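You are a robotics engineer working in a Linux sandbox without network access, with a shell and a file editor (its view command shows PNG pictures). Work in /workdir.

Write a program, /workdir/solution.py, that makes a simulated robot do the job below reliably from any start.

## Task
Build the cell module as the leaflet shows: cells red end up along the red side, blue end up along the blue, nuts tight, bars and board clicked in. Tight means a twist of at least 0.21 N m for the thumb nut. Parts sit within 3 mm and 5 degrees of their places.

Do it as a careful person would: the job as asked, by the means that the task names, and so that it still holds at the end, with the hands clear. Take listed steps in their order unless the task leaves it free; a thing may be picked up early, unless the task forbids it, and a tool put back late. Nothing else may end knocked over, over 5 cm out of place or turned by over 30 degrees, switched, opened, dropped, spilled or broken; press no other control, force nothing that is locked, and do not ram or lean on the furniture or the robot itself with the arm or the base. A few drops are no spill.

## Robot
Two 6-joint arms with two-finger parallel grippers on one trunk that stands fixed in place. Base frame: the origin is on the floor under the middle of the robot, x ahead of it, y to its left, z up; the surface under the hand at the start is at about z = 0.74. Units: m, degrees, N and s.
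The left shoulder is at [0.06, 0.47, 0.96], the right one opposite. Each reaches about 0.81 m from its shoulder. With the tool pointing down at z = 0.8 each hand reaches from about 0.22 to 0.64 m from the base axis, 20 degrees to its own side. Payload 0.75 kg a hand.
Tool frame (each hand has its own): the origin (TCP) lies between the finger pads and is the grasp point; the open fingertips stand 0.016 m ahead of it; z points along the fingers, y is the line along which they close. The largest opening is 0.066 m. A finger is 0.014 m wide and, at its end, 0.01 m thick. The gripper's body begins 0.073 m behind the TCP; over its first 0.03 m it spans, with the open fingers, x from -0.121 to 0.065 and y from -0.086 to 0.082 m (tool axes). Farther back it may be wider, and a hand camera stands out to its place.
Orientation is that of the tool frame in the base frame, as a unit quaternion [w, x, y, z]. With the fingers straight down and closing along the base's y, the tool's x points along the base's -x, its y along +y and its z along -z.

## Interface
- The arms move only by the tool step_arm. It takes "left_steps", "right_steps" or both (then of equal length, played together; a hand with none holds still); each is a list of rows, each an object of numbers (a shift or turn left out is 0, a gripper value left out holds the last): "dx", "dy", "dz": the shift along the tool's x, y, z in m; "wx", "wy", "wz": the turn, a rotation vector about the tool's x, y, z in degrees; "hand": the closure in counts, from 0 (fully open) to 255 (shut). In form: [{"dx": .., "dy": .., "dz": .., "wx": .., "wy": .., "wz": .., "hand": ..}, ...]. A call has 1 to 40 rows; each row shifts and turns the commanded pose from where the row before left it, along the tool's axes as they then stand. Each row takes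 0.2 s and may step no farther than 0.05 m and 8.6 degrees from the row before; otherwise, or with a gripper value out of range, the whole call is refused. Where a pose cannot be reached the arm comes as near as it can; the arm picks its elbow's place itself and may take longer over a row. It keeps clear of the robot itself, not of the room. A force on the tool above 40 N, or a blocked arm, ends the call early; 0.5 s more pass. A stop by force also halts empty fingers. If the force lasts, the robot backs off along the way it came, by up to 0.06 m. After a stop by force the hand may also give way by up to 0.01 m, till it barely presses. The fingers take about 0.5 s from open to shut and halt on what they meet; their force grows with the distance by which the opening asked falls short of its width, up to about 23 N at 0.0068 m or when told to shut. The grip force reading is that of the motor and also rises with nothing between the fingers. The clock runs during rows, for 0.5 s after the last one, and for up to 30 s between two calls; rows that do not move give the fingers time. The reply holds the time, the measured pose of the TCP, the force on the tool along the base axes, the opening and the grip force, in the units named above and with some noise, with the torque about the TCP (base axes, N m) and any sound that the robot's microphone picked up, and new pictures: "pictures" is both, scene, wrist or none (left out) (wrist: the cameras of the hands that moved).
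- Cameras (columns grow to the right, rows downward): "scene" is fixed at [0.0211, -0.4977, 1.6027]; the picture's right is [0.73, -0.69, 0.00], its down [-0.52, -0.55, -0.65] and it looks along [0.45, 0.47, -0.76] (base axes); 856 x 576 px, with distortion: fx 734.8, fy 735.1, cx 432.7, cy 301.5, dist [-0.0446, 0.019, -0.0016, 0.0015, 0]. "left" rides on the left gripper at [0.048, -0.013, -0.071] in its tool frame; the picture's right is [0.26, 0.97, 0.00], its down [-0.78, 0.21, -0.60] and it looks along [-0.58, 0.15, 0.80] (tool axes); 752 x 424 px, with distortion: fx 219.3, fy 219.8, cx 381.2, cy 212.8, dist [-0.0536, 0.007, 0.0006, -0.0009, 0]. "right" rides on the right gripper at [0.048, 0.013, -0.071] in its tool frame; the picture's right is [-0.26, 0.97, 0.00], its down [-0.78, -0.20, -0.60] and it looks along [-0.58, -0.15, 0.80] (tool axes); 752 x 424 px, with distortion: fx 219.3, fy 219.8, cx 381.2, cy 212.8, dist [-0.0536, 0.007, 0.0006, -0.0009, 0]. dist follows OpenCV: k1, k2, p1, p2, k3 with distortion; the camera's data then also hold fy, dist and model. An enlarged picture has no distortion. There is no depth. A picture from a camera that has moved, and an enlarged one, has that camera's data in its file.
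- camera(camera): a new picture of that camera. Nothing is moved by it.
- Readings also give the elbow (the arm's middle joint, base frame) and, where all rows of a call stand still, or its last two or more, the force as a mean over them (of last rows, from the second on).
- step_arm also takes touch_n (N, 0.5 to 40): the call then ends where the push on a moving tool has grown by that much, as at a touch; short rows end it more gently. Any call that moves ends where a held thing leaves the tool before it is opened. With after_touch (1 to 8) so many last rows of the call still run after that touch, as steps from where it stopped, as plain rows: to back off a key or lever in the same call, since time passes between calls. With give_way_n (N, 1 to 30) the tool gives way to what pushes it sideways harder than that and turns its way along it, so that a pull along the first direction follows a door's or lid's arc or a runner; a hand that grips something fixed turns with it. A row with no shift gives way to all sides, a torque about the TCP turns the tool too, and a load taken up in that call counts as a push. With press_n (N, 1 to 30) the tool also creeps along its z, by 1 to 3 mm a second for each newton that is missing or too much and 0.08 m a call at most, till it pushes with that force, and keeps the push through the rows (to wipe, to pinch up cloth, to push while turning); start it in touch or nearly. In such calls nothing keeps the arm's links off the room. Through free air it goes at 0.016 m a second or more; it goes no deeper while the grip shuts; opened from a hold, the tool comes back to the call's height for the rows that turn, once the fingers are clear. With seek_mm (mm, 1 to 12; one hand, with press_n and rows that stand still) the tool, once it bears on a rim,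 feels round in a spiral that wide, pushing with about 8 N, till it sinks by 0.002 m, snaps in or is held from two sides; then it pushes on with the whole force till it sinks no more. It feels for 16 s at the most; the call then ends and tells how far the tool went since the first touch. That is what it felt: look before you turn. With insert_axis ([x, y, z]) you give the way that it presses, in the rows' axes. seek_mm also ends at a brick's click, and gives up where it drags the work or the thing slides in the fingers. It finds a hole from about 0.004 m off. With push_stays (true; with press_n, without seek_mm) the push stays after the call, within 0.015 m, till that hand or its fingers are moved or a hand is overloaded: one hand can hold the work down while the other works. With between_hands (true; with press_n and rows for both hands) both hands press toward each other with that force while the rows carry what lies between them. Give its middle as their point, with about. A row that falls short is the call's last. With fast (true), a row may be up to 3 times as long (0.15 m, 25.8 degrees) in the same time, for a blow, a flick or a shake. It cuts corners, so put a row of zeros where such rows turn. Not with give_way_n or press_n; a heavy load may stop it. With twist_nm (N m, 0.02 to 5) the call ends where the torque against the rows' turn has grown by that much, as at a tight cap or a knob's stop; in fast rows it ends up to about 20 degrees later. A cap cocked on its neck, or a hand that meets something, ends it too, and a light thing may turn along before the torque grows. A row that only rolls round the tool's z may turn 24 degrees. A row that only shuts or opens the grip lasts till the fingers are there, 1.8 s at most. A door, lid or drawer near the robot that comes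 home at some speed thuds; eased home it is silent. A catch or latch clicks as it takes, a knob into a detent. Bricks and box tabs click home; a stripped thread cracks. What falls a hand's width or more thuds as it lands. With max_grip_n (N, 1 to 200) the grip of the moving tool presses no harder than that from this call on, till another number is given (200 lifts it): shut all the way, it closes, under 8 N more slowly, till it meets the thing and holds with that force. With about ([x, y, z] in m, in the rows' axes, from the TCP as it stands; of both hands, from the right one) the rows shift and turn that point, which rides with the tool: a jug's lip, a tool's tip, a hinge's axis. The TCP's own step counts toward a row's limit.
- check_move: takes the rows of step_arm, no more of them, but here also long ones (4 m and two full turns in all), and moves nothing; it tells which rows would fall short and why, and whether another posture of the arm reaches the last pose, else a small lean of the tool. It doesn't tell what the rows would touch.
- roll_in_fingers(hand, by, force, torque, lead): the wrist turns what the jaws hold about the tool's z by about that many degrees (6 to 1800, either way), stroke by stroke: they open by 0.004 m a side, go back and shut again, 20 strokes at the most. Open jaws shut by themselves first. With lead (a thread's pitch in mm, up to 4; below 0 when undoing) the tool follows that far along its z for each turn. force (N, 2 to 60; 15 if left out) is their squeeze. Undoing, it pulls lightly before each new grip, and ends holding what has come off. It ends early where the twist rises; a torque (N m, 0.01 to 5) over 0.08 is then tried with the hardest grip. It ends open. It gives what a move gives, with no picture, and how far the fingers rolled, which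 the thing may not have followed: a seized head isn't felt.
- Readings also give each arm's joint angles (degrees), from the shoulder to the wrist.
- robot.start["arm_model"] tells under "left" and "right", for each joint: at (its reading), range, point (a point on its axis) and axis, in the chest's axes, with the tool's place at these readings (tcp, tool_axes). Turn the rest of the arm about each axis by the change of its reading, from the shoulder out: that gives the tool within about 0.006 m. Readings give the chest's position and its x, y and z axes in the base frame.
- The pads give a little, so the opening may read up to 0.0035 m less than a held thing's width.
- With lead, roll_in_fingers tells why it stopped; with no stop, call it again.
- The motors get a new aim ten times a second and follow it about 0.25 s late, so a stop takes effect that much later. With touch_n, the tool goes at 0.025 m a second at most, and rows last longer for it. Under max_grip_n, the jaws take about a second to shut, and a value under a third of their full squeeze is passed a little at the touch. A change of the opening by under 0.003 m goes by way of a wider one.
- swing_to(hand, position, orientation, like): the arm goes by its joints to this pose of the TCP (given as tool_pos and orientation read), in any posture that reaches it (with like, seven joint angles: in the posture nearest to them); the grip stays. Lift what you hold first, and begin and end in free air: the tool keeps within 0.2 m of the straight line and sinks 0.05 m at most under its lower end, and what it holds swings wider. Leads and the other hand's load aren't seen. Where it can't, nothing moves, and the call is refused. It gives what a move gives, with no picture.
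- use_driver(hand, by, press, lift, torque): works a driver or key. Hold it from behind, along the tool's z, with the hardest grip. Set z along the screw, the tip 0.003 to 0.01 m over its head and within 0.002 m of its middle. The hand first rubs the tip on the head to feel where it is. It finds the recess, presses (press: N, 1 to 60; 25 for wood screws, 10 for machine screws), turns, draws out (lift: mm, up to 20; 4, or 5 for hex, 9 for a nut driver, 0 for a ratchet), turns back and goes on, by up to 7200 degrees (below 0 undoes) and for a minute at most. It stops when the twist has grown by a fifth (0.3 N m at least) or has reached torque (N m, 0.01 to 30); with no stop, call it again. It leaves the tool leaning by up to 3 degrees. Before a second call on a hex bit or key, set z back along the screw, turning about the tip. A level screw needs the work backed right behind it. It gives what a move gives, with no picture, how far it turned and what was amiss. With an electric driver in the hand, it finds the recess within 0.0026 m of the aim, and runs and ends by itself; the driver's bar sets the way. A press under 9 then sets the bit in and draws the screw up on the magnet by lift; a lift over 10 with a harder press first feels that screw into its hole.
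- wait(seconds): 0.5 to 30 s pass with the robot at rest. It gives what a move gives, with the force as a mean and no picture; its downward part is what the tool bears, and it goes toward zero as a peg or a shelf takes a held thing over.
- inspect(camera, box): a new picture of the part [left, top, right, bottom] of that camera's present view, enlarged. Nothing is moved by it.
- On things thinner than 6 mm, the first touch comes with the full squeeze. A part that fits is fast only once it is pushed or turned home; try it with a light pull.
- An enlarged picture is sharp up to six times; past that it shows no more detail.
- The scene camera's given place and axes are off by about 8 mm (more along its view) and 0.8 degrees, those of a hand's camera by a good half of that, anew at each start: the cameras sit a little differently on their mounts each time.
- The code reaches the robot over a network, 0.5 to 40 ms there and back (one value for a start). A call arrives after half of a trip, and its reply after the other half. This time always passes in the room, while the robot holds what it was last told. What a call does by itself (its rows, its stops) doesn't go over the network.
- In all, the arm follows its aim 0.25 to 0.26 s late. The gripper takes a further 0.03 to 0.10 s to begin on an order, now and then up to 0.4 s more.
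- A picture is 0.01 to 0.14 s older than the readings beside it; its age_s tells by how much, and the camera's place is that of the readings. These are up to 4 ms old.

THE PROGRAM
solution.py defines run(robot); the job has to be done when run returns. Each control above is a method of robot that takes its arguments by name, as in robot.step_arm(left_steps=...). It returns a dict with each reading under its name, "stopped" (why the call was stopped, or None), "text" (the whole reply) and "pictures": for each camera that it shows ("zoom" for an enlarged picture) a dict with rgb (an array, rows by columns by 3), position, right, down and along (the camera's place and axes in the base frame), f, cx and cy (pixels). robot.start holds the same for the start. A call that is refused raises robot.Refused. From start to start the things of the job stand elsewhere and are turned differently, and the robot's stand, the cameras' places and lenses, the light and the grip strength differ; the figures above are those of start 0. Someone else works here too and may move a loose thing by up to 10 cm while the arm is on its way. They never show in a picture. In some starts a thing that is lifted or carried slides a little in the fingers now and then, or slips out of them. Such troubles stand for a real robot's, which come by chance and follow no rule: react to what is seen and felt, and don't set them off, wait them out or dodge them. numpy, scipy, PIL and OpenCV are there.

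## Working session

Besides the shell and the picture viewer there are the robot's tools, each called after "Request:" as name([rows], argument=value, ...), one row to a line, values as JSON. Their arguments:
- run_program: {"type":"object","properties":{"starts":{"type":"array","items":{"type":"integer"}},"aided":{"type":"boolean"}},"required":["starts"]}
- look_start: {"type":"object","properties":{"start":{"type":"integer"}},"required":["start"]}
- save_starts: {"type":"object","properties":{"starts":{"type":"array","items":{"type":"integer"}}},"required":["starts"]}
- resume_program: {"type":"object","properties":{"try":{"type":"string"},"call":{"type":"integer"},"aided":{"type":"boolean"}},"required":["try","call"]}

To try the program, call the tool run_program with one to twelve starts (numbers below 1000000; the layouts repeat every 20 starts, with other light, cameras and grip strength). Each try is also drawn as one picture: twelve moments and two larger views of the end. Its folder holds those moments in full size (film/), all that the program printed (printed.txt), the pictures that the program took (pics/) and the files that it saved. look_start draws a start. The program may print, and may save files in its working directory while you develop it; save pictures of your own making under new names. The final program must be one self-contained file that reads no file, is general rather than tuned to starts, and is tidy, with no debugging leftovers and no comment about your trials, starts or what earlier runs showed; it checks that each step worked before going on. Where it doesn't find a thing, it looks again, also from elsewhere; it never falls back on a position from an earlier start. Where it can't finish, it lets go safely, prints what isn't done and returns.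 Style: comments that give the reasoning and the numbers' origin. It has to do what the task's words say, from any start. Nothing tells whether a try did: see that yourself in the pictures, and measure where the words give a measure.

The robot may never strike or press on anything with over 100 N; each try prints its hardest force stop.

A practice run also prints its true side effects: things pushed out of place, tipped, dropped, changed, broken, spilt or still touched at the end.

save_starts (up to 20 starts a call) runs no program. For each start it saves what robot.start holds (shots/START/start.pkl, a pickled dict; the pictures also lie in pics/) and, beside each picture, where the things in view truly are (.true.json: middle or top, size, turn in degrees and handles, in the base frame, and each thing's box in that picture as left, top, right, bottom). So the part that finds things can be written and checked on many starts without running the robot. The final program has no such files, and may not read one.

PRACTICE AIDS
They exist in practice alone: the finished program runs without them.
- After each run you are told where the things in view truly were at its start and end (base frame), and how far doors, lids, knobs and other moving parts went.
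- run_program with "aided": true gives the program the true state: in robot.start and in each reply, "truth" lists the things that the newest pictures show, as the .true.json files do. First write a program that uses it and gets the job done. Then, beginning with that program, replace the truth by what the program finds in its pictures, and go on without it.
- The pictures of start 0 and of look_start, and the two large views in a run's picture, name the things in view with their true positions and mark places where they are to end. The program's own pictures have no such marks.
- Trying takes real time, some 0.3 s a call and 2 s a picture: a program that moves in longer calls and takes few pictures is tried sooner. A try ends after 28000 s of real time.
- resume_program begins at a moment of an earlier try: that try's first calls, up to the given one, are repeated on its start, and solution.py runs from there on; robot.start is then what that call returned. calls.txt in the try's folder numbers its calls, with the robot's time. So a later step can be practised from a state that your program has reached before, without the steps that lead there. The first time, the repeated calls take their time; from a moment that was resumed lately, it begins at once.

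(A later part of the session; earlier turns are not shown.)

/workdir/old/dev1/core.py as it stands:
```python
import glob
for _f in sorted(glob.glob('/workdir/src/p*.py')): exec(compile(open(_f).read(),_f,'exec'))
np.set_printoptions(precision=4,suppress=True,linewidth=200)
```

```bash
cd /workdir; cat dev/harness.py; cat dev/core.py; ls -t dev/*.py | head -20
```

```text
runs/021: press() added for click parts, wider spots, 2-stop routes, confirm()
"""dev-only: logging robot, overlays, checkpoints"""
import sys,time,pickle,os,traceback,re
sys.path.insert(0,'/workdir/dev')
os.environ['OMP_NUM_THREADS']=os.environ['OPENBLAS_NUM_THREADS']='1'
import core
from core import *
LOG=None
def fmt(x):
    if isinstance(x,np.ndarray) and x.shape==(6,): return '[%.1f %.1f %.1f|%.1f %.1f %.1f]'%tuple(x*[1e3,1e3,1e3,57.3,57.3,57.3])
    if isinstance(x,np.ndarray) and x.shape==(3,): return '(%.1f %.1f %.1f)'%tuple(x*1e3)
    if isinstance(x,float): return '%.4g'%x
    if isinstance(x,str) and 'clock' in x: return short(x)
    return str(x)
def short(t): return ' / '.join(l for l in t.split('\n') if l.strip() and not re.match(r'(left_|right_|chest|clock|(left|right) joints allow)',l))[:400]
def log(*a): print(*map(fmt,a),file=LOG,flush=True)
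class Spy:
    def __init__(s,r,n=0): s.r=r;s.start=r.start;s.Refused=r.Refused;s.n=n;s.clock=0
    def __getattr__(s,name):
        f=getattr(s.r,name)
        def g(**k):
            s.n+=1;r=f(**k);s.clock=r.get('clock',s.clock)
            if name=='inspect' and 'heard' in r['text']: log('  !#%d'%s.n,'inspect',re.findall('heard.*',r['text']))
            if name not in('inspect',):
                side=k.get('hand') or ('left' if 'left_steps' in k else 'right')
                o={a:b for a,b in k.items() if not a.endswith('_steps') and a not in('position','orientation','like','insert_axis','hand')}
                t=short(r['text'])
                print('  #%d t=%.0f'%(s.n,s.clock),name,side[0],len(k.get(side+'_steps',[])),o or '',r[side+'_tool_pos'],'F',r[side+'_ft_force'],'w',r[side+'_grip_width'],t,file=CALLS,flush=True)
                if 'heard' in t or r['stopped']: log('  !#%d'%s.n,t)
            return r
        return g
M=[];R=[]
def marks(o):
    if not len(o.points) or not hasattr(o,'weights'): return np.zeros((0,3))
    m=o.misses()[0];return np.c_[o.view.project(apply(o.solid.pose,o.points)),np.where(o.weights>0,np.where(abs(m)<1.5,0,1),2)]
def report(self,view,part,o,ag,shown,me):
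    new=getattr(part,'score',0)
    if part is not None: part.score=0
    if not new or ag>.7: M.append(marks(o))
    if part is not None and (new and ag>.7 or not new and (ag<.7 or me<.5 or part.parent is not None and not isinstance(part.parent,Part))): R.append('%s%s=%.2f/%.2f/%.1f'%('+'*bool(new),part.kind,ag,me,shown))
Map.report=report
Map.report_slide=lambda p,b,o,r:log("   SLIDE#%d"%SPY[0].n,p.kind,b[0,3]*1e3,"%.2f->%.2f"%(o.agreement(),r.agreement()),len(o.points),len(r.points))
G=[]
def tilt_yaw(w): return 't%.0f y%.0f'%(np.degrees(np.arccos(np.clip(w[2,2],-1,1))),np.degrees(yaw_of(w)))
Map.report_guess=lambda *a:G.append(a)
def report_ranked(kind,n):
    if G: log("   ranked#%d"%SPY[0].n,kind,'x%d'%n,*['%.2f%s'%(g[0],'RS'[g[2]])+fmt(apply(g[1],SHAPES[kind].middle))+tilt_yaw(g[1]) for g in sorted(G,key=first,reverse=True)[:4 if n>1 else 2]])
    G.clear()
Map.report_ranked=report_ranked
Map.report_bare=lambda s,*a:log("   bare",*a)
_study=Map.study;SPY=[None]
def show(view):
    im=view.rgb.copy();im[view.free==0]=im[view.free==0]//4*3+(20,0,0)
    for m in M:
        for x,y,c in m: cv2.circle(im,(int(x*16),int(y*16)),11,[(0,255,0),(255,255,0),(255,0,255)][int(c)],-1,cv2.LINE_AA,4)
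    cv2.putText(im,str(SPY[0].n),(5,20),0,.7,(0,255,255),2)
    cv2.imwrite('o%04d.jpg'%SPY[0].n,im[...,::-1],[1,88])
def study(self,view,*a,**k):
    before=self.parts();r=_study(self,view,*a,**k);show(view)
    gone=[p.kind for p in before if p not in self.parts()]
    if R or gone: log('   look#%d'%SPY[0].n,list(self.verdicts.values()).count(THERE),*R,('GONE',gone) if gone else '')
    M.clear();R.clear();return r
def jshow(self,view): show(view);log('   look#%d'%SPY[0].n,*R);M.clear();R.clear()
Job.show=jshow
_view_of=Limb.view_of;JOB=[None]
def view_of(self,picture):
    if JOB[0]: dump((JOB[0],self.side,picture),'s%04d.pkl'%SPY[0].n)
    return _view_of(self,picture)
Limb.view_of=view_of
Map.study=study
Job.note=lambda self,*a:log('%d t=%.0f'%(SPY[0].n,SPY[0].clock),*a)
def step_note(self,goal):
    m=getattr(JOB[0],'misfit',None)
    if m: print('      goal %.1f'%(goal*1e3),fmt(m()),file=CALLS,flush=True)
Arm.step_note=step_note
class P(pickle.Pickler):
    def persistent_id(s,o):
        if isinstance(o,Spy): return 'robot'
        if isinstance(o,Shape): return ('shape',[k for k in SHAPES if SHAPES[k] is o][0])
        if isinstance(o,Grasp): return ('grasp',o.kind,grasps(o.kind).index(o))
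class U(pickle.Unpickler):
    def persistent_load(s,i): return SPY[0] if i=='robot' else SHAPES[i[1]] if i[0]=='shape' else grasps(i[1])[i[2]]
def dump(o,f):
    job=JOB[0];job.misfit=None;t=job.world.templates;job.world.templates={}
    for a in job.arms: a.reply={k:v for k,v in a.reply.items() if k!='pictures'}
    P(open(f,'wb')).dump(o);job.world.templates=t
def checkpoint(job): dump(job,'ck%04d.pkl'%SPY[0].n);log('CHECKPOINT',SPY[0].n)
Job.mark=lambda self:checkpoint(self)
def whole(robot,resume=None):
    job=begin(robot,resume)
    if resume: Job.survey=lambda self:None
    for stage in (job.build,functools.partial(job.persist,job.put_away)):
        try: stage()
        except Trouble as t: log('STOPPED',t);print('Stopped',t)
        except Exception: log(traceback.format_exc());print('CRASH')
    log('END',job.to_do,job.snaps(),'cpu %.0f'%time.process_time());print('left',job.to_do)
def begin(robot,resume=None):
    global LOG,CALLS
    LOG=open('log.txt','w');CALLS=open('spy.txt','w');SPY[0]=Spy(robot)
    if resume:
        SPY[0].n=int(re.search(r'ck(\d+)',resume).group(1));JOB[0]=U(open('/workdir/runs/'+resume,'rb')).load()
    else: JOB[0]=Job(SPY[0])
    return JOB[0]
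_load=U.load
def load(s):
    o=_load(s);job=o[0] if isinstance(o,tuple) else o
    job.world.__dict__.setdefault('tumbled',set());job.world.__dict__.setdefault('lost',[])
    for b in job.world.bodies: b.__dict__.setdefault('sightings',3)
    return o
U.load=load
import glob
for _f in sorted(glob.glob(__import__('os').environ.get('SRC','/workdir/src')+'/p*.py')): exec(compile(open(_f).read(),_f,'exec'))
np.set_printoptions(precision=4,suppress=True,linewidth=200)
import collections
def yaw_of(m): return np.arctan2(m[1, 0], m[0, 0])
def wrap(a): return (a + np.pi) % (2 * np.pi) - np.pi
dev/callsheet.py
dev/mock.py
dev/sheet.py
dev/polarity.py
dev/core.py
dev/unused.py
dev/harness.py
dev/sinks.py
dev/t13.py
dev/t19.py
dev/t20.py
dev/drops.py
dev/oo.py
dev/t18.py
dev/t17.py
dev/t16.py
dev/t15.py
dev/t14.py
dev/t12.py
dev/t11.py
```

```bash
cd /workdir && cat src/p3_view.py src/p6_eye.py
```

```text
# ---------------------------------------------------------------- pictures

# Each colour as a mean and a spread of (log red/green, log blue/green, log brightness), all taken
# against the bare table in the same picture, which cancels exposure and colour cast. The means are
# measured on the parts; the spreads cover their lit and shaded faces.
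LOOKS = np.array([
    [0.00, 0.00, -0.12, 0.03, 0.035, 0.24],   # WOOD
    [0.82, 0.05, -0.58, 0.25, 0.10, 0.38],    # RED
    [-0.35, 0.56, -0.60, 0.16, 0.13, 0.38],   # BLUE
    [0.11, -0.58, -0.28, 0.10, 0.16, 0.40],   # GOLD
    [-0.61, -0.33, -1.10, 0.16, 0.16, 0.35],  # GREEN
    [-0.25, 0.25, -0.48, 0.06, 0.07, 0.28],   # PAD
    [-0.04, 0.14, -1.35, 0.09, 0.11, 0.38],   # BLACK
    [-0.05, 0.15, -0.80, 0.06, 0.07, 0.32],   # SLATE
    [-0.05, 0.14, -0.72, 0.06, 0.07, 0.36],   # GREY
    [-0.06, 0.13, 0.02, 0.06, 0.07, 0.35],    # METAL
    [-0.05, 0.10, 0.08, 0.05, 0.05, 0.20],    # WHITE
    [0.32, -0.18, -0.50, 0.18, 0.16, 0.40],   # COPPER
    [-0.04, 0.13, -0.85, 0.08, 0.10, 0.30],   # DOT
    [0.00, 0.00, 0.00, 1.00, 1.00, 1.00],     # HIDDEN: shaded recesses, never matched
    [0.25, -0.80, -1.35, 0.12, 0.35, 0.38],   # BORE: the hole in a nut, matched at its rim alone
], np.float32)
_CONTRAST = norm((LOOKS[:, None, :3] - LOOKS[:, :3]) / np.hypot(LOOKS[:, None, 3:], LOOKS[:, 3:]), axis=2)
# An edge can be found only between colours that lie more than their spreads apart.
DISTINCT = _CONTRAST > 1.3
DISTINCT[HIDDEN] = DISTINCT[:, HIDDEN] = False


def features(rgb):
    """The 0.06 keeps the grain of dark pixels from passing for colour; log(1.06) puts the table at zero."""
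    logs = np.log(np.maximum(rgb, 0) + 0.06)
    return np.stack([logs[..., 0] - logs[..., 1], logs[..., 2] - logs[..., 1],
                     np.log(np.maximum(rgb.mean(-1), 0) + 0.06) - 0.058], -1)


def unlikeness(feats, colours):
    look = LOOKS[colours]
    return np.square((feats - look[..., :3]) / look[..., 3:]).sum(-1)


def likeness(feats, colours):
    """1 for a pixel that looks just like the colour, 0.5 at about three spreads from it."""
    return 1 / (1 + np.square(unlikeness(feats, colours) / 9))


class View:
    """An enlarged picture, which has no distortion, from where the map has the hand's camera."""

    def __init__(self, picture, camera):
        self.camera, self.pose = camera, camera.pose
        self.f, self.centre = picture["f"], np.array([picture["cx"], picture["cy"]])
        self.rgb = np.asarray(picture["rgb"])
        self.size = np.array(self.rgb.shape[1::-1])
        self.free = np.ones(self.rgb.shape[:2], np.uint8)
        self.wood = np.ones(3, np.float32)
        self.maps, self.backdrop = {}, []

    @property
    def eye(self):
        return self.pose[:3, 3]

    def depth(self, points):
        return (points - self.eye) @ self.pose[:3, 2]

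    def scale(self, point):
        """Pixels to the metre at this point."""
        return self.f / max(self.depth(point), 0.03)

    def project(self, points):
        local = (np.asarray(points) - self.eye) @ self.pose[:3, :3]
        return self.centre + self.f * local[..., :2] / np.maximum(local[..., 2:], 5 * MM)

    def rays(self, pixels):
        flat = (np.asarray(pixels) - self.centre) / self.f
        return unit(np.concatenate([flat, np.ones(flat.shape[:-1] + (1,))], -1) @ self.pose[:3, :3].T)

    def onto(self, pixels, height):
        rays = self.rays(pixels)
        return self.eye + rays * (height - self.eye[2]) / np.minimum(rays[..., 2:], -1e-3)

    def shows(self, pixels):
        at = np.clip(np.rint(pixels), 0, self.size - 1).astype(int)
        inside = ((pixels > 2) & (pixels < self.size - 3)).all(-1)
        return inside & (self.free[at[..., 1], at[..., 0]] > 0)

    def sees(self, points):
        return self.shows(self.project(points)) & (self.depth(points) > 0.02)

    def colours(self, pixels):
        """Colours at a 2-D array of pixels, relative to the table's."""
        at = np.ascontiguousarray(pixels, np.float32)
        return cv2.remap(self.rgb, at, None, cv2.INTER_LINEAR, borderMode=cv2.BORDER_REPLICATE) / self.wood

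    def rate(self, points, colours, blur):
        """How much the picture, blurred by so many pixels, has these colours at these points.
        What it doesn't show counts as undecided."""
        if not self.maps:
            small = cv2.resize(self.rgb, None, fx=0.5, fy=0.5, interpolation=cv2.INTER_AREA)
            feats = features(small / self.wood)
            off = np.stack([unlikeness(feats, c) for c in range(HIDDEN)], -1)
            maps = np.exp((off.min(-1, keepdims=True) - off) / 8) / (1 + np.square(off / 12))
            maps[cv2.resize(self.free, small.shape[1::-1], interpolation=cv2.INTER_NEAREST) == 0] = 0.3
            maps[[0, -1]] = maps[:, [0, -1]] = 0.3
            self.maps[0] = maps
        level = int(np.clip(np.rint(np.log2(max(blur, 1))), 0, 3))
        if level not in self.maps:
            widened = cv2.dilate(self.maps[0], cv2.getStructuringElement(cv2.MORPH_ELLIPSE, (2 * level + 1,) * 2))
            self.maps[level] = cv2.GaussianBlur(widened, (0, 0), 2 ** level / 2.5)
        maps = self.maps[level]
        at = np.clip(self.project(points) / 2 + 0.25, 0, np.array(maps.shape[1::-1]) - 1).astype(np.int32)
        return maps[at[..., 1], at[..., 0], colours]

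    def mask(self, points, where=True):
        """Rule out the pixels behind the convex hull of these points, or some of them."""
        pixels, hull = np.clip(self.project(points), -2e4, 2e4), np.zeros_like(self.free)
        cv2.fillConvexPoly(hull, cv2.convexHull(np.rint(pixels).astype(np.int32)), 1)
        self.free[(hull > 0) & where] = 0

    def balance(self, fallback):
        """Take the table's colour from the pixels that look at the work area and are as warm as light wood
        under any colour cast; their brighter part leaves out the shadows."""
        grid = np.stack(np.meshgrid(*(np.arange(4, n - 4, 6) for n in self.size)), -1).reshape(-1, 2)
        spot = self.onto(grid, TABLE)
        keep = self.shows(grid) & (np.abs(spot[:, :2] - [0.46, 0]) < [0.24, 0.58]).all(1)
        rgb = self.rgb[grid[keep, 1], grid[keep, 0]].astype(np.float32) + 1
        red, blue = rgb[:, 0] / rgb[:, 1], rgb[:, 2] / rgb[:, 1]
        rgb = rgb[(red > 0.98) & (red < 1.3) & (blue > 0.65) & (blue < 0.96) & (rgb[:, 1] > 70)]
        enough = len(rgb) > 150
        self.wood = np.median(rgb[rgb[:, 1] >= np.percentile(rgb[:, 1], 40)], 0) if enough else fallback
        return self.wood


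class Solid:
    """A shape at a pose."""

    def __init__(self, shape, where):
        self.shape, self.pose = shape, where

    @property
    def middle(self):
        return apply(self.pose, self.shape.middle)

    def distance(self, points):
        return self.shape.distance(apply(inv(self.pose), points))


def first_hits(solids, eye, rays):
    """Distance and colour of what each ray meets first; the table is taken to lie behind all."""
    depth, colour = np.full(len(rays), np.inf), np.full(len(rays), WOOD)
    for solid in solids:
        to = solid.middle - eye
        k = np.flatnonzero(np.square(rays @ to) > to @ to - solid.shape.radius ** 2)
        if len(k):
            d, c = solid.shape.cast(apply(inv(solid.pose), eye), rays[k] @ solid.pose[:3, :3])
            nearer = d < depth[k]
            depth[k[nearer]], colour[k[nearer]] = d[nearer], c[nearer]
    return depth, colour


class Outline:
    """The visible edges of one solid that have a clearly different colour on either side."""

    def __init__(self, view, solid, others):
        self.view, self.solid = view, solid
        points, tangents = solid.shape.edges_from(apply(inv(solid.pose), view.eye))
        world = apply(solid.pose, points)
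        # Faces seen at a grazing angle mirror the table, so edges that run away from the eye are left out.
        facing = np.abs((unit(world - view.eye) @ solid.pose[:3, :3] * tangents).sum(1)) < 0.93
        k = np.flatnonzero(view.sees(world) & facing)
        depth = first_hits([solid] + others, view.eye, unit(world[k] - view.eye))[0]
        k = k[depth > norm(world[k] - view.eye, axis=1) - 0.6 * MM]
        pixels = view.project(world[k])
        along = unit(view.project(world[k] + 0.1 * MM * tangents[k] @ solid.pose[:3, :3].T) - pixels)
        normals = np.c_[along[:, 1], -along[:, 0]]
        probes = pixels[:, None] + np.array([-2.6, -0.5, 0.5, 2.6])[:, None] * normals[:, None]
        seen = first_hits([solid] + others, view.eye, view.rays(probes.reshape(-1, 2)))[1].reshape(-1, 4)
        good = (seen[:, 0] == seen[:, 1]) & (seen[:, 2] == seen[:, 3]) & DISTINCT[seen[:, 1], seen[:, 2]]
        self.points, self.normals, self.colours = points[k[good]], normals[good], seen[good, 1:3]
        self.found, self.weights = pixels[good], np.zeros(good.sum())
        self.crosswise = np.abs(tangents[k[good], 0]) < 0.5

    def match(self, reach):
        """Seek each edge along its normal, up to reach pixels from where it should lie."""
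        view = self.view
        pixels = view.project(apply(self.solid.pose, self.points))
        steps = np.arange(-reach - 3, reach + 4)
        line = pixels[:, None] + steps[:, None] * self.normals[:, None]
        along = self.normals[:, None, ::-1] * [0.7, -0.7]
        rgb = (view.colours(line + along) + view.colours(line - along)) / 2
        before, after = features((rgb[:, :-6] + rgb[:, 1:-5]) / 2), features((rgb[:, 5:-1] + rgb[:, 6:]) / 2)
        a, b = self.colours[:, :1], self.colours[:, 1:]
        # What should be table may as well be floor, shadow or an arm, so it need not look like wood.
        fits = (np.maximum(likeness(before, a), 0.4 * (a == WOOD))
                * np.maximum(likeness(after, b), 0.4 * (b == WOOD)))
        scale = np.hypot(LOOKS[a, 3:], LOOKS[b, 3:])
        wanted = (LOOKS[b, :3] - LOOKS[a, :3]) / scale
        change = ((after - before) / scale * wanted).sum(-1) / np.square(wanted).sum(-1)
        steep = norm(rgb[:, 4:-2] - rgb[:, 2:-4], axis=2)
        score = fits * np.clip(change / 0.7, 0, 1) * np.minimum(steep / 0.12, 1) * view.shows(line[:, 3:-3])
        best = (score * (1 + 0.3 * np.sqrt(steep)) / (1 + 0.5 * np.square(steps[3:-3] / reach))).argmax(1)
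        rows = np.arange(len(pixels))
        near = rgb[rows[:, None], best[:, None] + np.arange(7)]
        slope = np.square(np.maximum((np.diff(near, axis=1) * (near[:, 5:6] - near[:, 1:2])).sum(-1), 0))
        offset = steps[best] + slope @ (np.arange(6) + 0.5) / (slope.sum(1) + 1e-12)
        self.found = pixels + offset[:, None] * self.normals
        self.weights = np.where(score[rows, best] > 0.2, score[rows, best], 0)

    def misses(self):
        """Pixel error of each edge, with its derivatives by a nudge of the solid."""
        view = self.view
        world = apply(self.solid.pose, self.points)
        pixels = view.project(world)
        slant = ((pixels - view.centre) * self.normals).sum(1)
        grad = np.c_[view.f * self.normals, -slant] @ view.pose[:3, :3].T / view.depth(world)[:, None]
        return (((self.found - pixels) * self.normals).sum(1),
                np.c_[grad, np.cross(world - self.solid.pose[:3, 3], grad)])

    def agreement(self, which=slice(None)):
        """The share of the edges that were found within 1.5 pixels or about half a millimetre."""
        if not len(self.points):
            return 0.0
        near = max(1.5, 0.55 * MM * self.view.scale(apply(self.solid.pose, self.points.mean(0))))
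        return np.mean(((self.weights > 0) & (np.abs(self.misses()[0]) < near))[which])


# Twice as many edge points as a pose has unknowns.
FEWEST_EDGES = 12


def fit(view, solid, doubt, others, outline_type=Outline, guess=None):
    """Move the solid within its doubt till its edges lie on the picture's.

    Returns the outline, and the picture's evidence on the nudge from the solid's first pose as an
    information matrix and vector."""
    home, basis = solid.pose, root(doubt)
    if guess is not None:
        x = np.linalg.lstsq(basis, gap(guess, home), rcond=None)[0]
    else:
        x = align(view, solid, basis, others) if outline_type is Outline else np.zeros(6)
    solid.pose = nudged(home, basis @ x)
    # The search narrows from round to round; the fingers have no rough search before it, so they start wider.
    for reach in (8, 4, 3, 2) if outline_type is Outline else (40, 25, 14, 8, 4, 3, 2):
        if reach in (40, 8, 3):
            outline = outline_type(view, solid, others)
        if len(outline.points) < FEWEST_EDGES:
            return outline, np.zeros((6, 6)), np.zeros(6)
        outline.match(reach)
        for width in (0.6 * reach, 0.35 * reach, 0.25 * reach):
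            miss, jacobian = outline.misses()
            w = outline.weights / (1 + np.square(miss / max(width, 0.6)))
            # Neighbouring edge points err alike, so a solid counts as 40 points at most.
            w *= 40 / max(outline.weights.sum(), 40) / max(0.15 * reach, 0.45) ** 2
            information = jacobian.T @ (jacobian * w[:, None])
            evidence = jacobian.T @ (w * miss) + information @ basis @ x
            x = np.linalg.solve(np.eye(6) + basis.T @ information @ basis, basis.T @ evidence)
            solid.pose = nudged(home, basis @ x)
    return outline, information, evidence


class Swatches:
    """Some visible points well inside each colour of a solid and of the table round it."""

    def __init__(self, solid, others, eye, count, ground=True):
        rng = np.random.default_rng(0)
        edges = solid.shape.points[solid.shape.tints != HIDDEN]
        near = apply(solid.pose, edges[rng.integers(len(edges), size=400)])
        rays = unit(near + rng.normal(0, 5 * MM, near.shape) - eye)
        depth, colour = first_hits([solid], eye, rays)
        keep = (first_hits(others, eye, rays)[0] >= depth) & (colour != HIDDEN) & (ground | (colour != WOOD))
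        depth = np.where(colour == WOOD, norm(near - eye, axis=1), depth)
        points, colour = (eye + rays * depth[:, None])[keep], colour[keep]
        # The vivid colours come in stripes only 3 mm wide; the others leave more room.
        margin = np.where((colour >= RED) & (colour <= PAD), 0.7 * MM, 1.6 * MM)
        steep = np.zeros(len(points), bool)
        for step in (1, 1, 1), (1, -1, -1), (-1, 1, -1), (-1, -1, 1):
            depth, beside = first_hits([solid], eye, unit(points + np.outer(margin, step) - eye))
            colour[beside != colour] = HIDDEN
            steep |= (beside != WOOD) & (np.abs(depth - norm(points - eye, axis=1)) > 4 * margin)
        groups = [np.flatnonzero(colour == c)[:count] for c in range(HIDDEN) if (colour == c).sum() > 2]
        k = np.concatenate(groups + [np.zeros(0, int)])
        self.points, self.colours, self.grazed = points[k], colour[k], steep[k]
        member = self.colours[:, None] == np.unique(self.colours)
        self.means = member / np.maximum(member.sum(0), 1)

    def score(self, rates):
        """Every colour has to be there, so their shares count by their geometric mean."""
        return np.exp(np.log(rates @ self.means + 0.02).sum(-1) / max(self.means.shape[1], 2))

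    def merit(self, view):
        """The score over the points that a picture shows; grazed ones may mirror the table, and can be left out."""
        rates, shown, merits = view.rate(self.points, self.colours, 1), view.sees(self.points), []
        for counted in (shown, shown & ~self.grazed):
            weights = self.means * counted[:, None]
            weights = weights[:, np.count_nonzero(weights, axis=0) > 2]
            merits += [np.exp(np.log(rates @ weights / weights.sum(0) + 0.02).mean())] if weights.size else []
        return max(merits, default=0.5)


def align(view, solid, basis, others):
    """Rough search by colour, for errors too large for the edges: it draws nudges from the doubt,
    keeps the best, and draws again round them. Returns the best in units of the basis."""
    rng = np.random.default_rng(0)
    mean, width = np.zeros(6), np.eye(6) * 1.2
    reach = (norm(basis[:3]) + solid.shape.radius * norm(basis[3:])) * view.scale(solid.middle)
    if reach < 3:
        return mean
    swatches = Swatches(solid, others, view.eye, 30)
    arms = (swatches.points - solid.pose[:3, 3]).T
    for blur, draws in ((4, int(np.clip(reach ** 2, 1500, 30000))), (2, 500), (1, 400), (1, 300))[int(reach < 10):]:
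        x = mean + rng.normal(size=(draws, 6)) @ width.T
        d = x @ basis.T
        moved = (Rotation.from_rotvec(d[:, 3:]).as_matrix() @ arms).transpose(0, 2, 1)
        score = swatches.score(view.rate(moved + solid.pose[:3, 3] + d[:, None, :3], swatches.colours, blur))
        best = x[np.argsort(0.006 * np.square(x).sum(1) - score)[:16]]
        mean = best[:4].mean(0) if blur < 4 else best[0]
        width = root(np.cov(best.T) * 0.7 + np.eye(6) * (blur / reach) ** 2)
    return mean


# ---------------------------------------------------------------- an arm as the map knows it

def pose_in(reply, side):
    return pose(Rotation.from_quat(np.roll(reply[side + "_orientation"], -1)).as_matrix(), reply[side + "_tool_pos"])


def camera_in(picture):
    axes = np.array([picture[k] for k in ("right", "down", "along")]).T
    return pose(Rotation.from_matrix(axes).as_matrix(), picture["position"])


class Limb:
    """Where an arm's tool and camera truly are, and what its camera shows."""

    # What the arm's model leaves unexplained; it changes as the posture does.
    SLACK = spread(*[0.6 * MM] * 3, *[0.15 * DEG] * 3)

    def __init__(self, start, world, side):
        self.world, self.side, self.other, self.offering = world, side, None, False
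        self.shoulder = np.add(start["chest position"], start["arm_model"][side]["point"][1])
        self.outward = np.sign(self.shoulder[1])
        self.chain = world.add(Chain(self.shoulder), Chain.DOUBT)
        self.tool = world.add(Body(self.chain, np.eye(4)), self.SLACK)
        self.mount = inv(pose_in(start, side)) @ camera_in(start["pictures"][side])
        # The task gives a good half of 8 mm and 0.8 degrees for a hand camera's mount.
        self.camera = world.add(Body(self.tool, self.mount), spread(*[4 * MM] * 3, *[0.4 * DEG] * 3))
        self.opening, self.wood = start[side + "_grip_width"], np.array([190, 172, 145], np.float32)
        self.follow(pose_in(start, side))

    def follow(self, reading):
        """Take over a tool pose as the motors read it."""
        q = angles(shift(*-self.shoulder) @ reading)
        keep = 0.95 * np.exp(-norm(q - self.chain.q) / 0.8)
        self.chain.place(q)
        self.tool.local = nudged(np.eye(4), keep * gap(self.tool.local, np.eye(4)))
        self.world.loosen(self.tool, (1 - keep ** 2) * self.SLACK, keep)

    def view_of(self, picture):
        """A picture of this hand's camera, placed by the readings that came with it."""
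        self.follow(camera_in(picture) @ inv(self.mount))
        view = View(picture, self.camera)
        self.hide_hands(view)
        self.wood = view.balance(self.wood)
        return view

    def hide_hands(self, view):
        view.free[:] = 1
        # The fingers are black, and lie so near the lens that their hulls cover much more than they do.
        dark = cv2.morphologyEx(np.uint8((view.rgb < 0.42 * self.wood).all(2)), cv2.MORPH_OPEN, np.ones((5, 5)))
        for hull in finger_hulls(self.opening, 2 * MM):
            view.mask(apply(self.tool.pose, hull), cv2.dilate(dark, np.ones((9, 9))) > 0)
        # A hand that offers a cell lies behind it, and is as dull in colour as the room.
        if self.other.offering:
            view.backdrop = [Solid(BACKDROP, view.pose @ shift(z=view.depth(self.other.tool.pose[:3, 3]) + 0.05))]
        for hull in finger_hulls(self.other.opening, 2 * MM) + [HAND_BODY] * (not self.other.offering):
            corners = apply(self.other.tool.pose, hull)
            if view.depth(corners).min() > 0.01:
                view.mask(corners)

    def find_mount(self, view):
        """Learn how the camera sits on the hand from where it sees the open fingertips."""
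        view.free[:] = 1
        rows = self.world.between(self.tool, self.camera)
        doubt = rows @ self.world.doubt @ rows.T
        solid = Solid(None, self.tool.pose)
        outline, information, evidence = fit(view, solid, doubt, [], FingerOutline)
        self.world.report(view, None, outline, outline.agreement(), 1, 1)
        if outline.agreement() > 0.6:
            softer = inv(np.eye(6) + information @ spread(*[0.4 * MM] * 3, *[2 * DEG] * 3))
            self.world.absorb(rows, softer @ information, softer @ evidence)
            view.pose = self.camera.pose
        self.hide_hands(view)
```

```bash
cd /workdir && cat dev/polarity.py && python dev/polarity.py 034
```

```text
"""contact sheet: for each try, the module just before the top is fetched, and the last picture"""
import sys,glob,json,re,cv2,numpy as np
run=sys.argv[1];tiles=[];ends=[]
for d in sorted(glob.glob(f'/workdir/runs/{run}_start*')):
    s=int(d.split('start')[1])
    th={}
    for f in glob.glob(f'/workdir/shots/{s%20}/pics/*.true.json'):
        for t in json.load(open(f))['things']: th[t['name']]=np.array(t['centre'])
    pics=sorted(glob.glob(d+'/pics/*_zoom.json'),key=lambda f:int(f.split('/')[-1].split('_')[0]))
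    cams=[json.load(open(f)) for f in pics]
    def px(c,p):
        v=p-np.array(c['position']);z=v@c['along']
        return np.array([c['cx']+c['f']*(v@c['right'])/z,c['cy']+c['f']*(v@c['down'])/z]),z
    hold=th['black cell holder']+[0,0,0.025]
    # best picture: most red and blue near the holder with no white top; judged by eye afterwards
    top=th['white top holder']
    k=[i for i,c in enumerate(cams) if np.linalg.norm((np.array(c['position'])-top)[:2])<0.09 and c['position'][2]<0.9 and i>len(cams)*0.4]
    k=k[0]
    j=max(i for i in range(k) if np.linalg.norm((np.array(cams[i]['position'])-hold)[:2])<0.16 and cams[i]['position'][2]<0.97)
    for i,out in((j,tiles),(len(cams)-1,ends)):
        im=cv2.imread(pics[i].replace('.json','.png'));im=cv2.resize(im,(456,257),interpolation=cv2.INTER_AREA)
        cv2.putText(im,f'{s} #'+pics[i].split('/')[-1].split('_')[0],(5,18),0,.6,(0,255,255),2);out.append(im)
for name,t in(('a',tiles),('b',ends)):
    while len(t)%3:t.append(t[0]*0)
    cv2.imwrite(f'/workdir/v/{name}.png',np.vstack([np.hstack(t[i:i+3]) for i in range(0,len(t),3)]))
```

View /workdir/v/a.png

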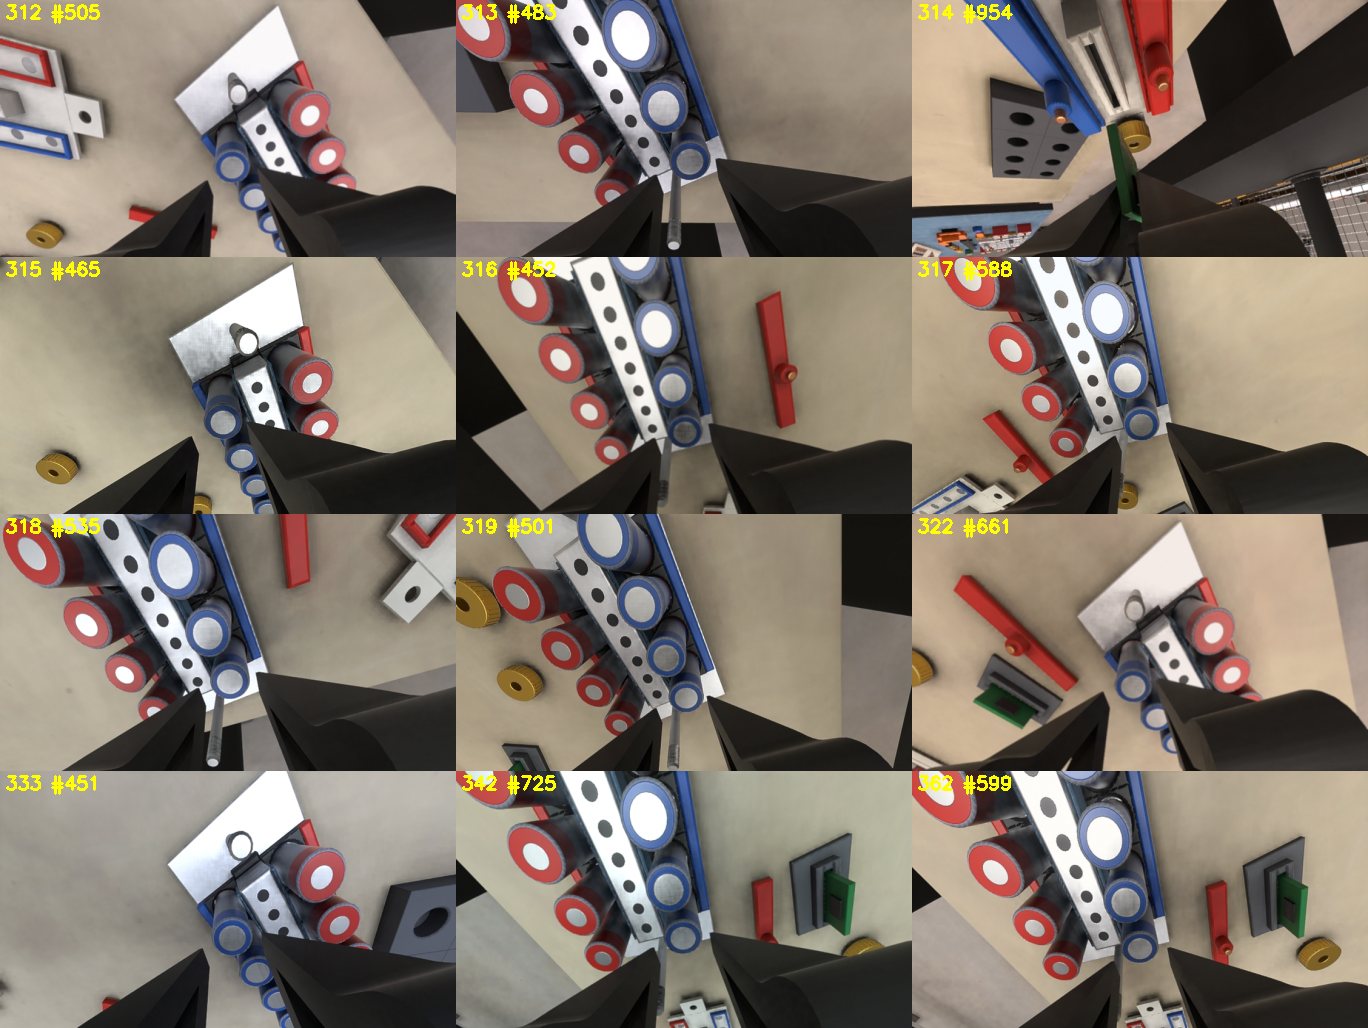

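View /workdir/v/b.png

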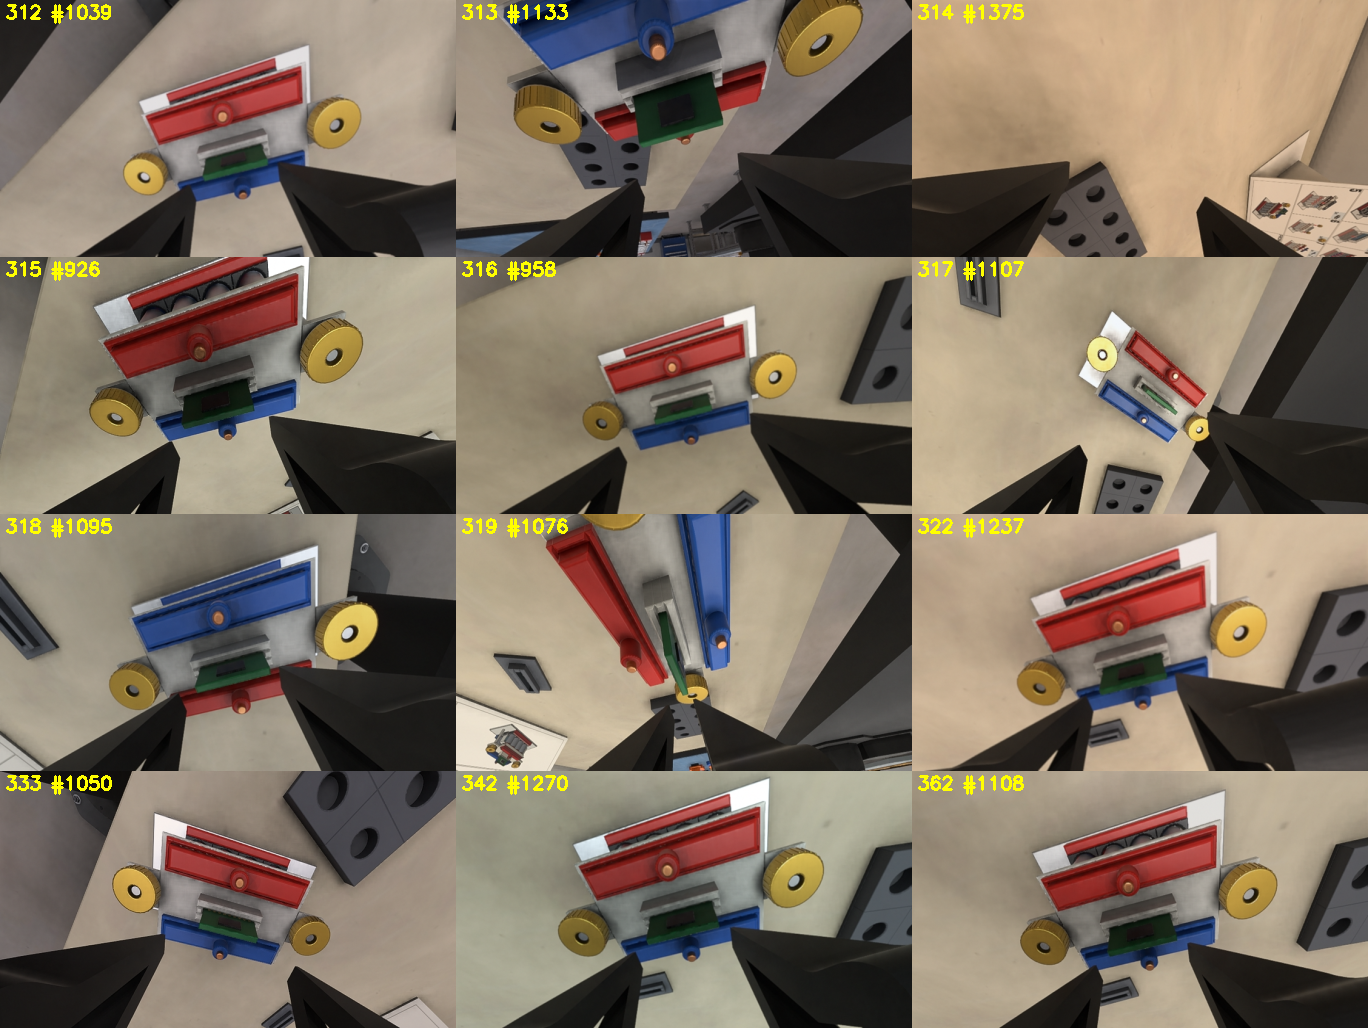

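```bash
cd /workdir && ls -d runs/*start14 runs/*start34 runs/*start214 runs/*start234 runs/*start114 2>/dev/null; for d in runs/*start214 runs/*start234; do echo == $d; sed -n '/fetch board/,$p' $d/log.txt | cut -c1-220 | head -30; done; echo; for d in runs/0{28,29,30,31}_start*; do echo -n "$d "; grep -h 'fetch board' $d/log.txt | cut -d' ' -f5-9 | tr '\n' ';'; echo; done
```

```text
runs/011_start14
runs/020_start14
runs/022_start34
runs/029_start214
runs/030_start234
== runs/029_start214
878 t=1320 fetch board right 46 cost 16.12 (636.2 -92.9 763.9)
887 t=1334 took board [1.3 1.0 -0.8|-5.1 0.3 -4.8] 0.0058
   look#889 1 board=0.50/0.98/0.5 stand=0.19/0.88/0.9 
CHECKPOINT 889
889 t=1335 deliver right 46 11.54 inf
   look#893 6 board=0.46/0.84/0.6 stand=0.61/0.92/1.0 nut=0.64/1.00/0.5 
893 t=1346 slid [-3.3 -2.2 6.5|2.2 -9.8 -1.1]
   look#895 6 board=0.60/0.91/0.6 top=0.62/0.71/0.4 board=0.58/0.91/0.5 stand=0.61/0.92/1.0 nut=0.50/0.97/0.3 
896 t=1350 above [-0.4 -0.6 16.3|-0.1 0.0 -0.2]
906 t=1360 sunk [0.7 -1.2 1.1|0.1 4.1 -2.6] 0
   look#908 3 top=0.53/0.66/0.4 stand=0.63/0.97/0.5 top=0.52/0.66/0.3 
908 t=1361 held part not found
908 t=1361 seen [0.9 -1.3 1.5|-0.1 4.0 -2.4]
   look#912 6 stand=0.62/0.94/1.0 
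912 t=1366 left [0.4 -0.2 0.5|-0.4 0.4 -0.2] verdict 3 2
CHECKPOINT 912
   look#916 7 board=0.48/0.90/0.6 
  !#923 heard: snap
923 t=1384 pressed board right 0 0.014 0.006593 3
END [] 3 cpu 155
== runs/030_start234

runs/028_start200 right 0 cost 0.9481 (503.5;
runs/028_start201 right 16 cost 3.326 (495.9;
runs/028_start202 
runs/028_start203 right 16 cost 2.935 (605.8;
runs/028_start204 left 40 cost 9.804 (601.4;right 40 cost 9.542 (338.2;right -8 cost 9.78 (342.1;
runs/028_start205 right 8 cost 1.753 (596.0;
runs/028_start206 right 24 cost 4.307 (638.7;
runs/028_start207 right 0 cost 0.7819 (511.6;
runs/028_start208 right 24 cost 5.123 (618.3;
runs/028_start209 right 16 cost 3.049 (564.9;
runs/028_start210 right 8 cost 1.706 (602.6;
runs/028_start211 right 16 cost 3.966 (607.2;
runs/029_start212 right 0 cost 1.471 (549.8;
runs/029_start213 right 40 cost 10.59 (608.7;
runs/029_start214 right 46 cost 16.12 (636.2;
runs/029_start215 right 16 cost 4.066 (591.5;
runs/029_start216 right 32 cost 7.104 (564.8;
runs/029_start217 right 0 cost 0.7821 (546.8;
runs/029_start218 right 0 cost 1.703 (574.8;
runs/029_start219 right 32 cost 7.519 (576.9;
runs/029_start220 right 0 cost 0.959 (502.4;
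runs/029_start221 right 16 cost 3.183 (493.9;
runs/029_start222 right 8 cost 1.727 (566.0;
runs/029_start223 right 16 cost 2.917 (607.5;
runs/030_start224 left 40 cost 9.936 (599.3;
runs/030_start225 right 8 cost 1.71 (597.1;
runs/030_start226 right 24 cost 4.302 (638.5;
runs/030_start227 right 0 cost 0.7387 (512.6;
runs/030_start228 right 24 cost 5.134 (618.1;
runs/030_start229 right 16 cost 2.985 (564.1;
runs/030_start230 right 8 cost 1.741 (604.8;
runs/030_start231 
runs/030_start232 right 0 cost 1.569 (548.8;
runs/030_start233 right 40 cost 10.71 (607.3;
runs/030_start234 
runs/030_start235 
runs/031_start236 right 32 cost 6.937 (565.1;
runs/031_start237 right 0 cost 0.7955 (544.6;
runs/031_start238 right 8 cost 1.712 (577.4;
runs/031_start239 right 32 cost 7.54 (575.5;
runs/031_start240 right 0 cost 0.9372 (505.5;
runs/031_start241 right 16 cost 3.179 (495.2;
runs/031_start242 right 8 cost 1.682 (571.2;
runs/031_start243 right 16 cost 2.94 (609.3;
runs/031_start244 left 40 cost 9.898 (601.3;
runs/031_start245 right 8 cost 1.759 (597.7;
runs/031_start246 right 24 cost 4.305 (639.2;
runs/031_start247 right 0 cost 0.7619 (513.6;
```

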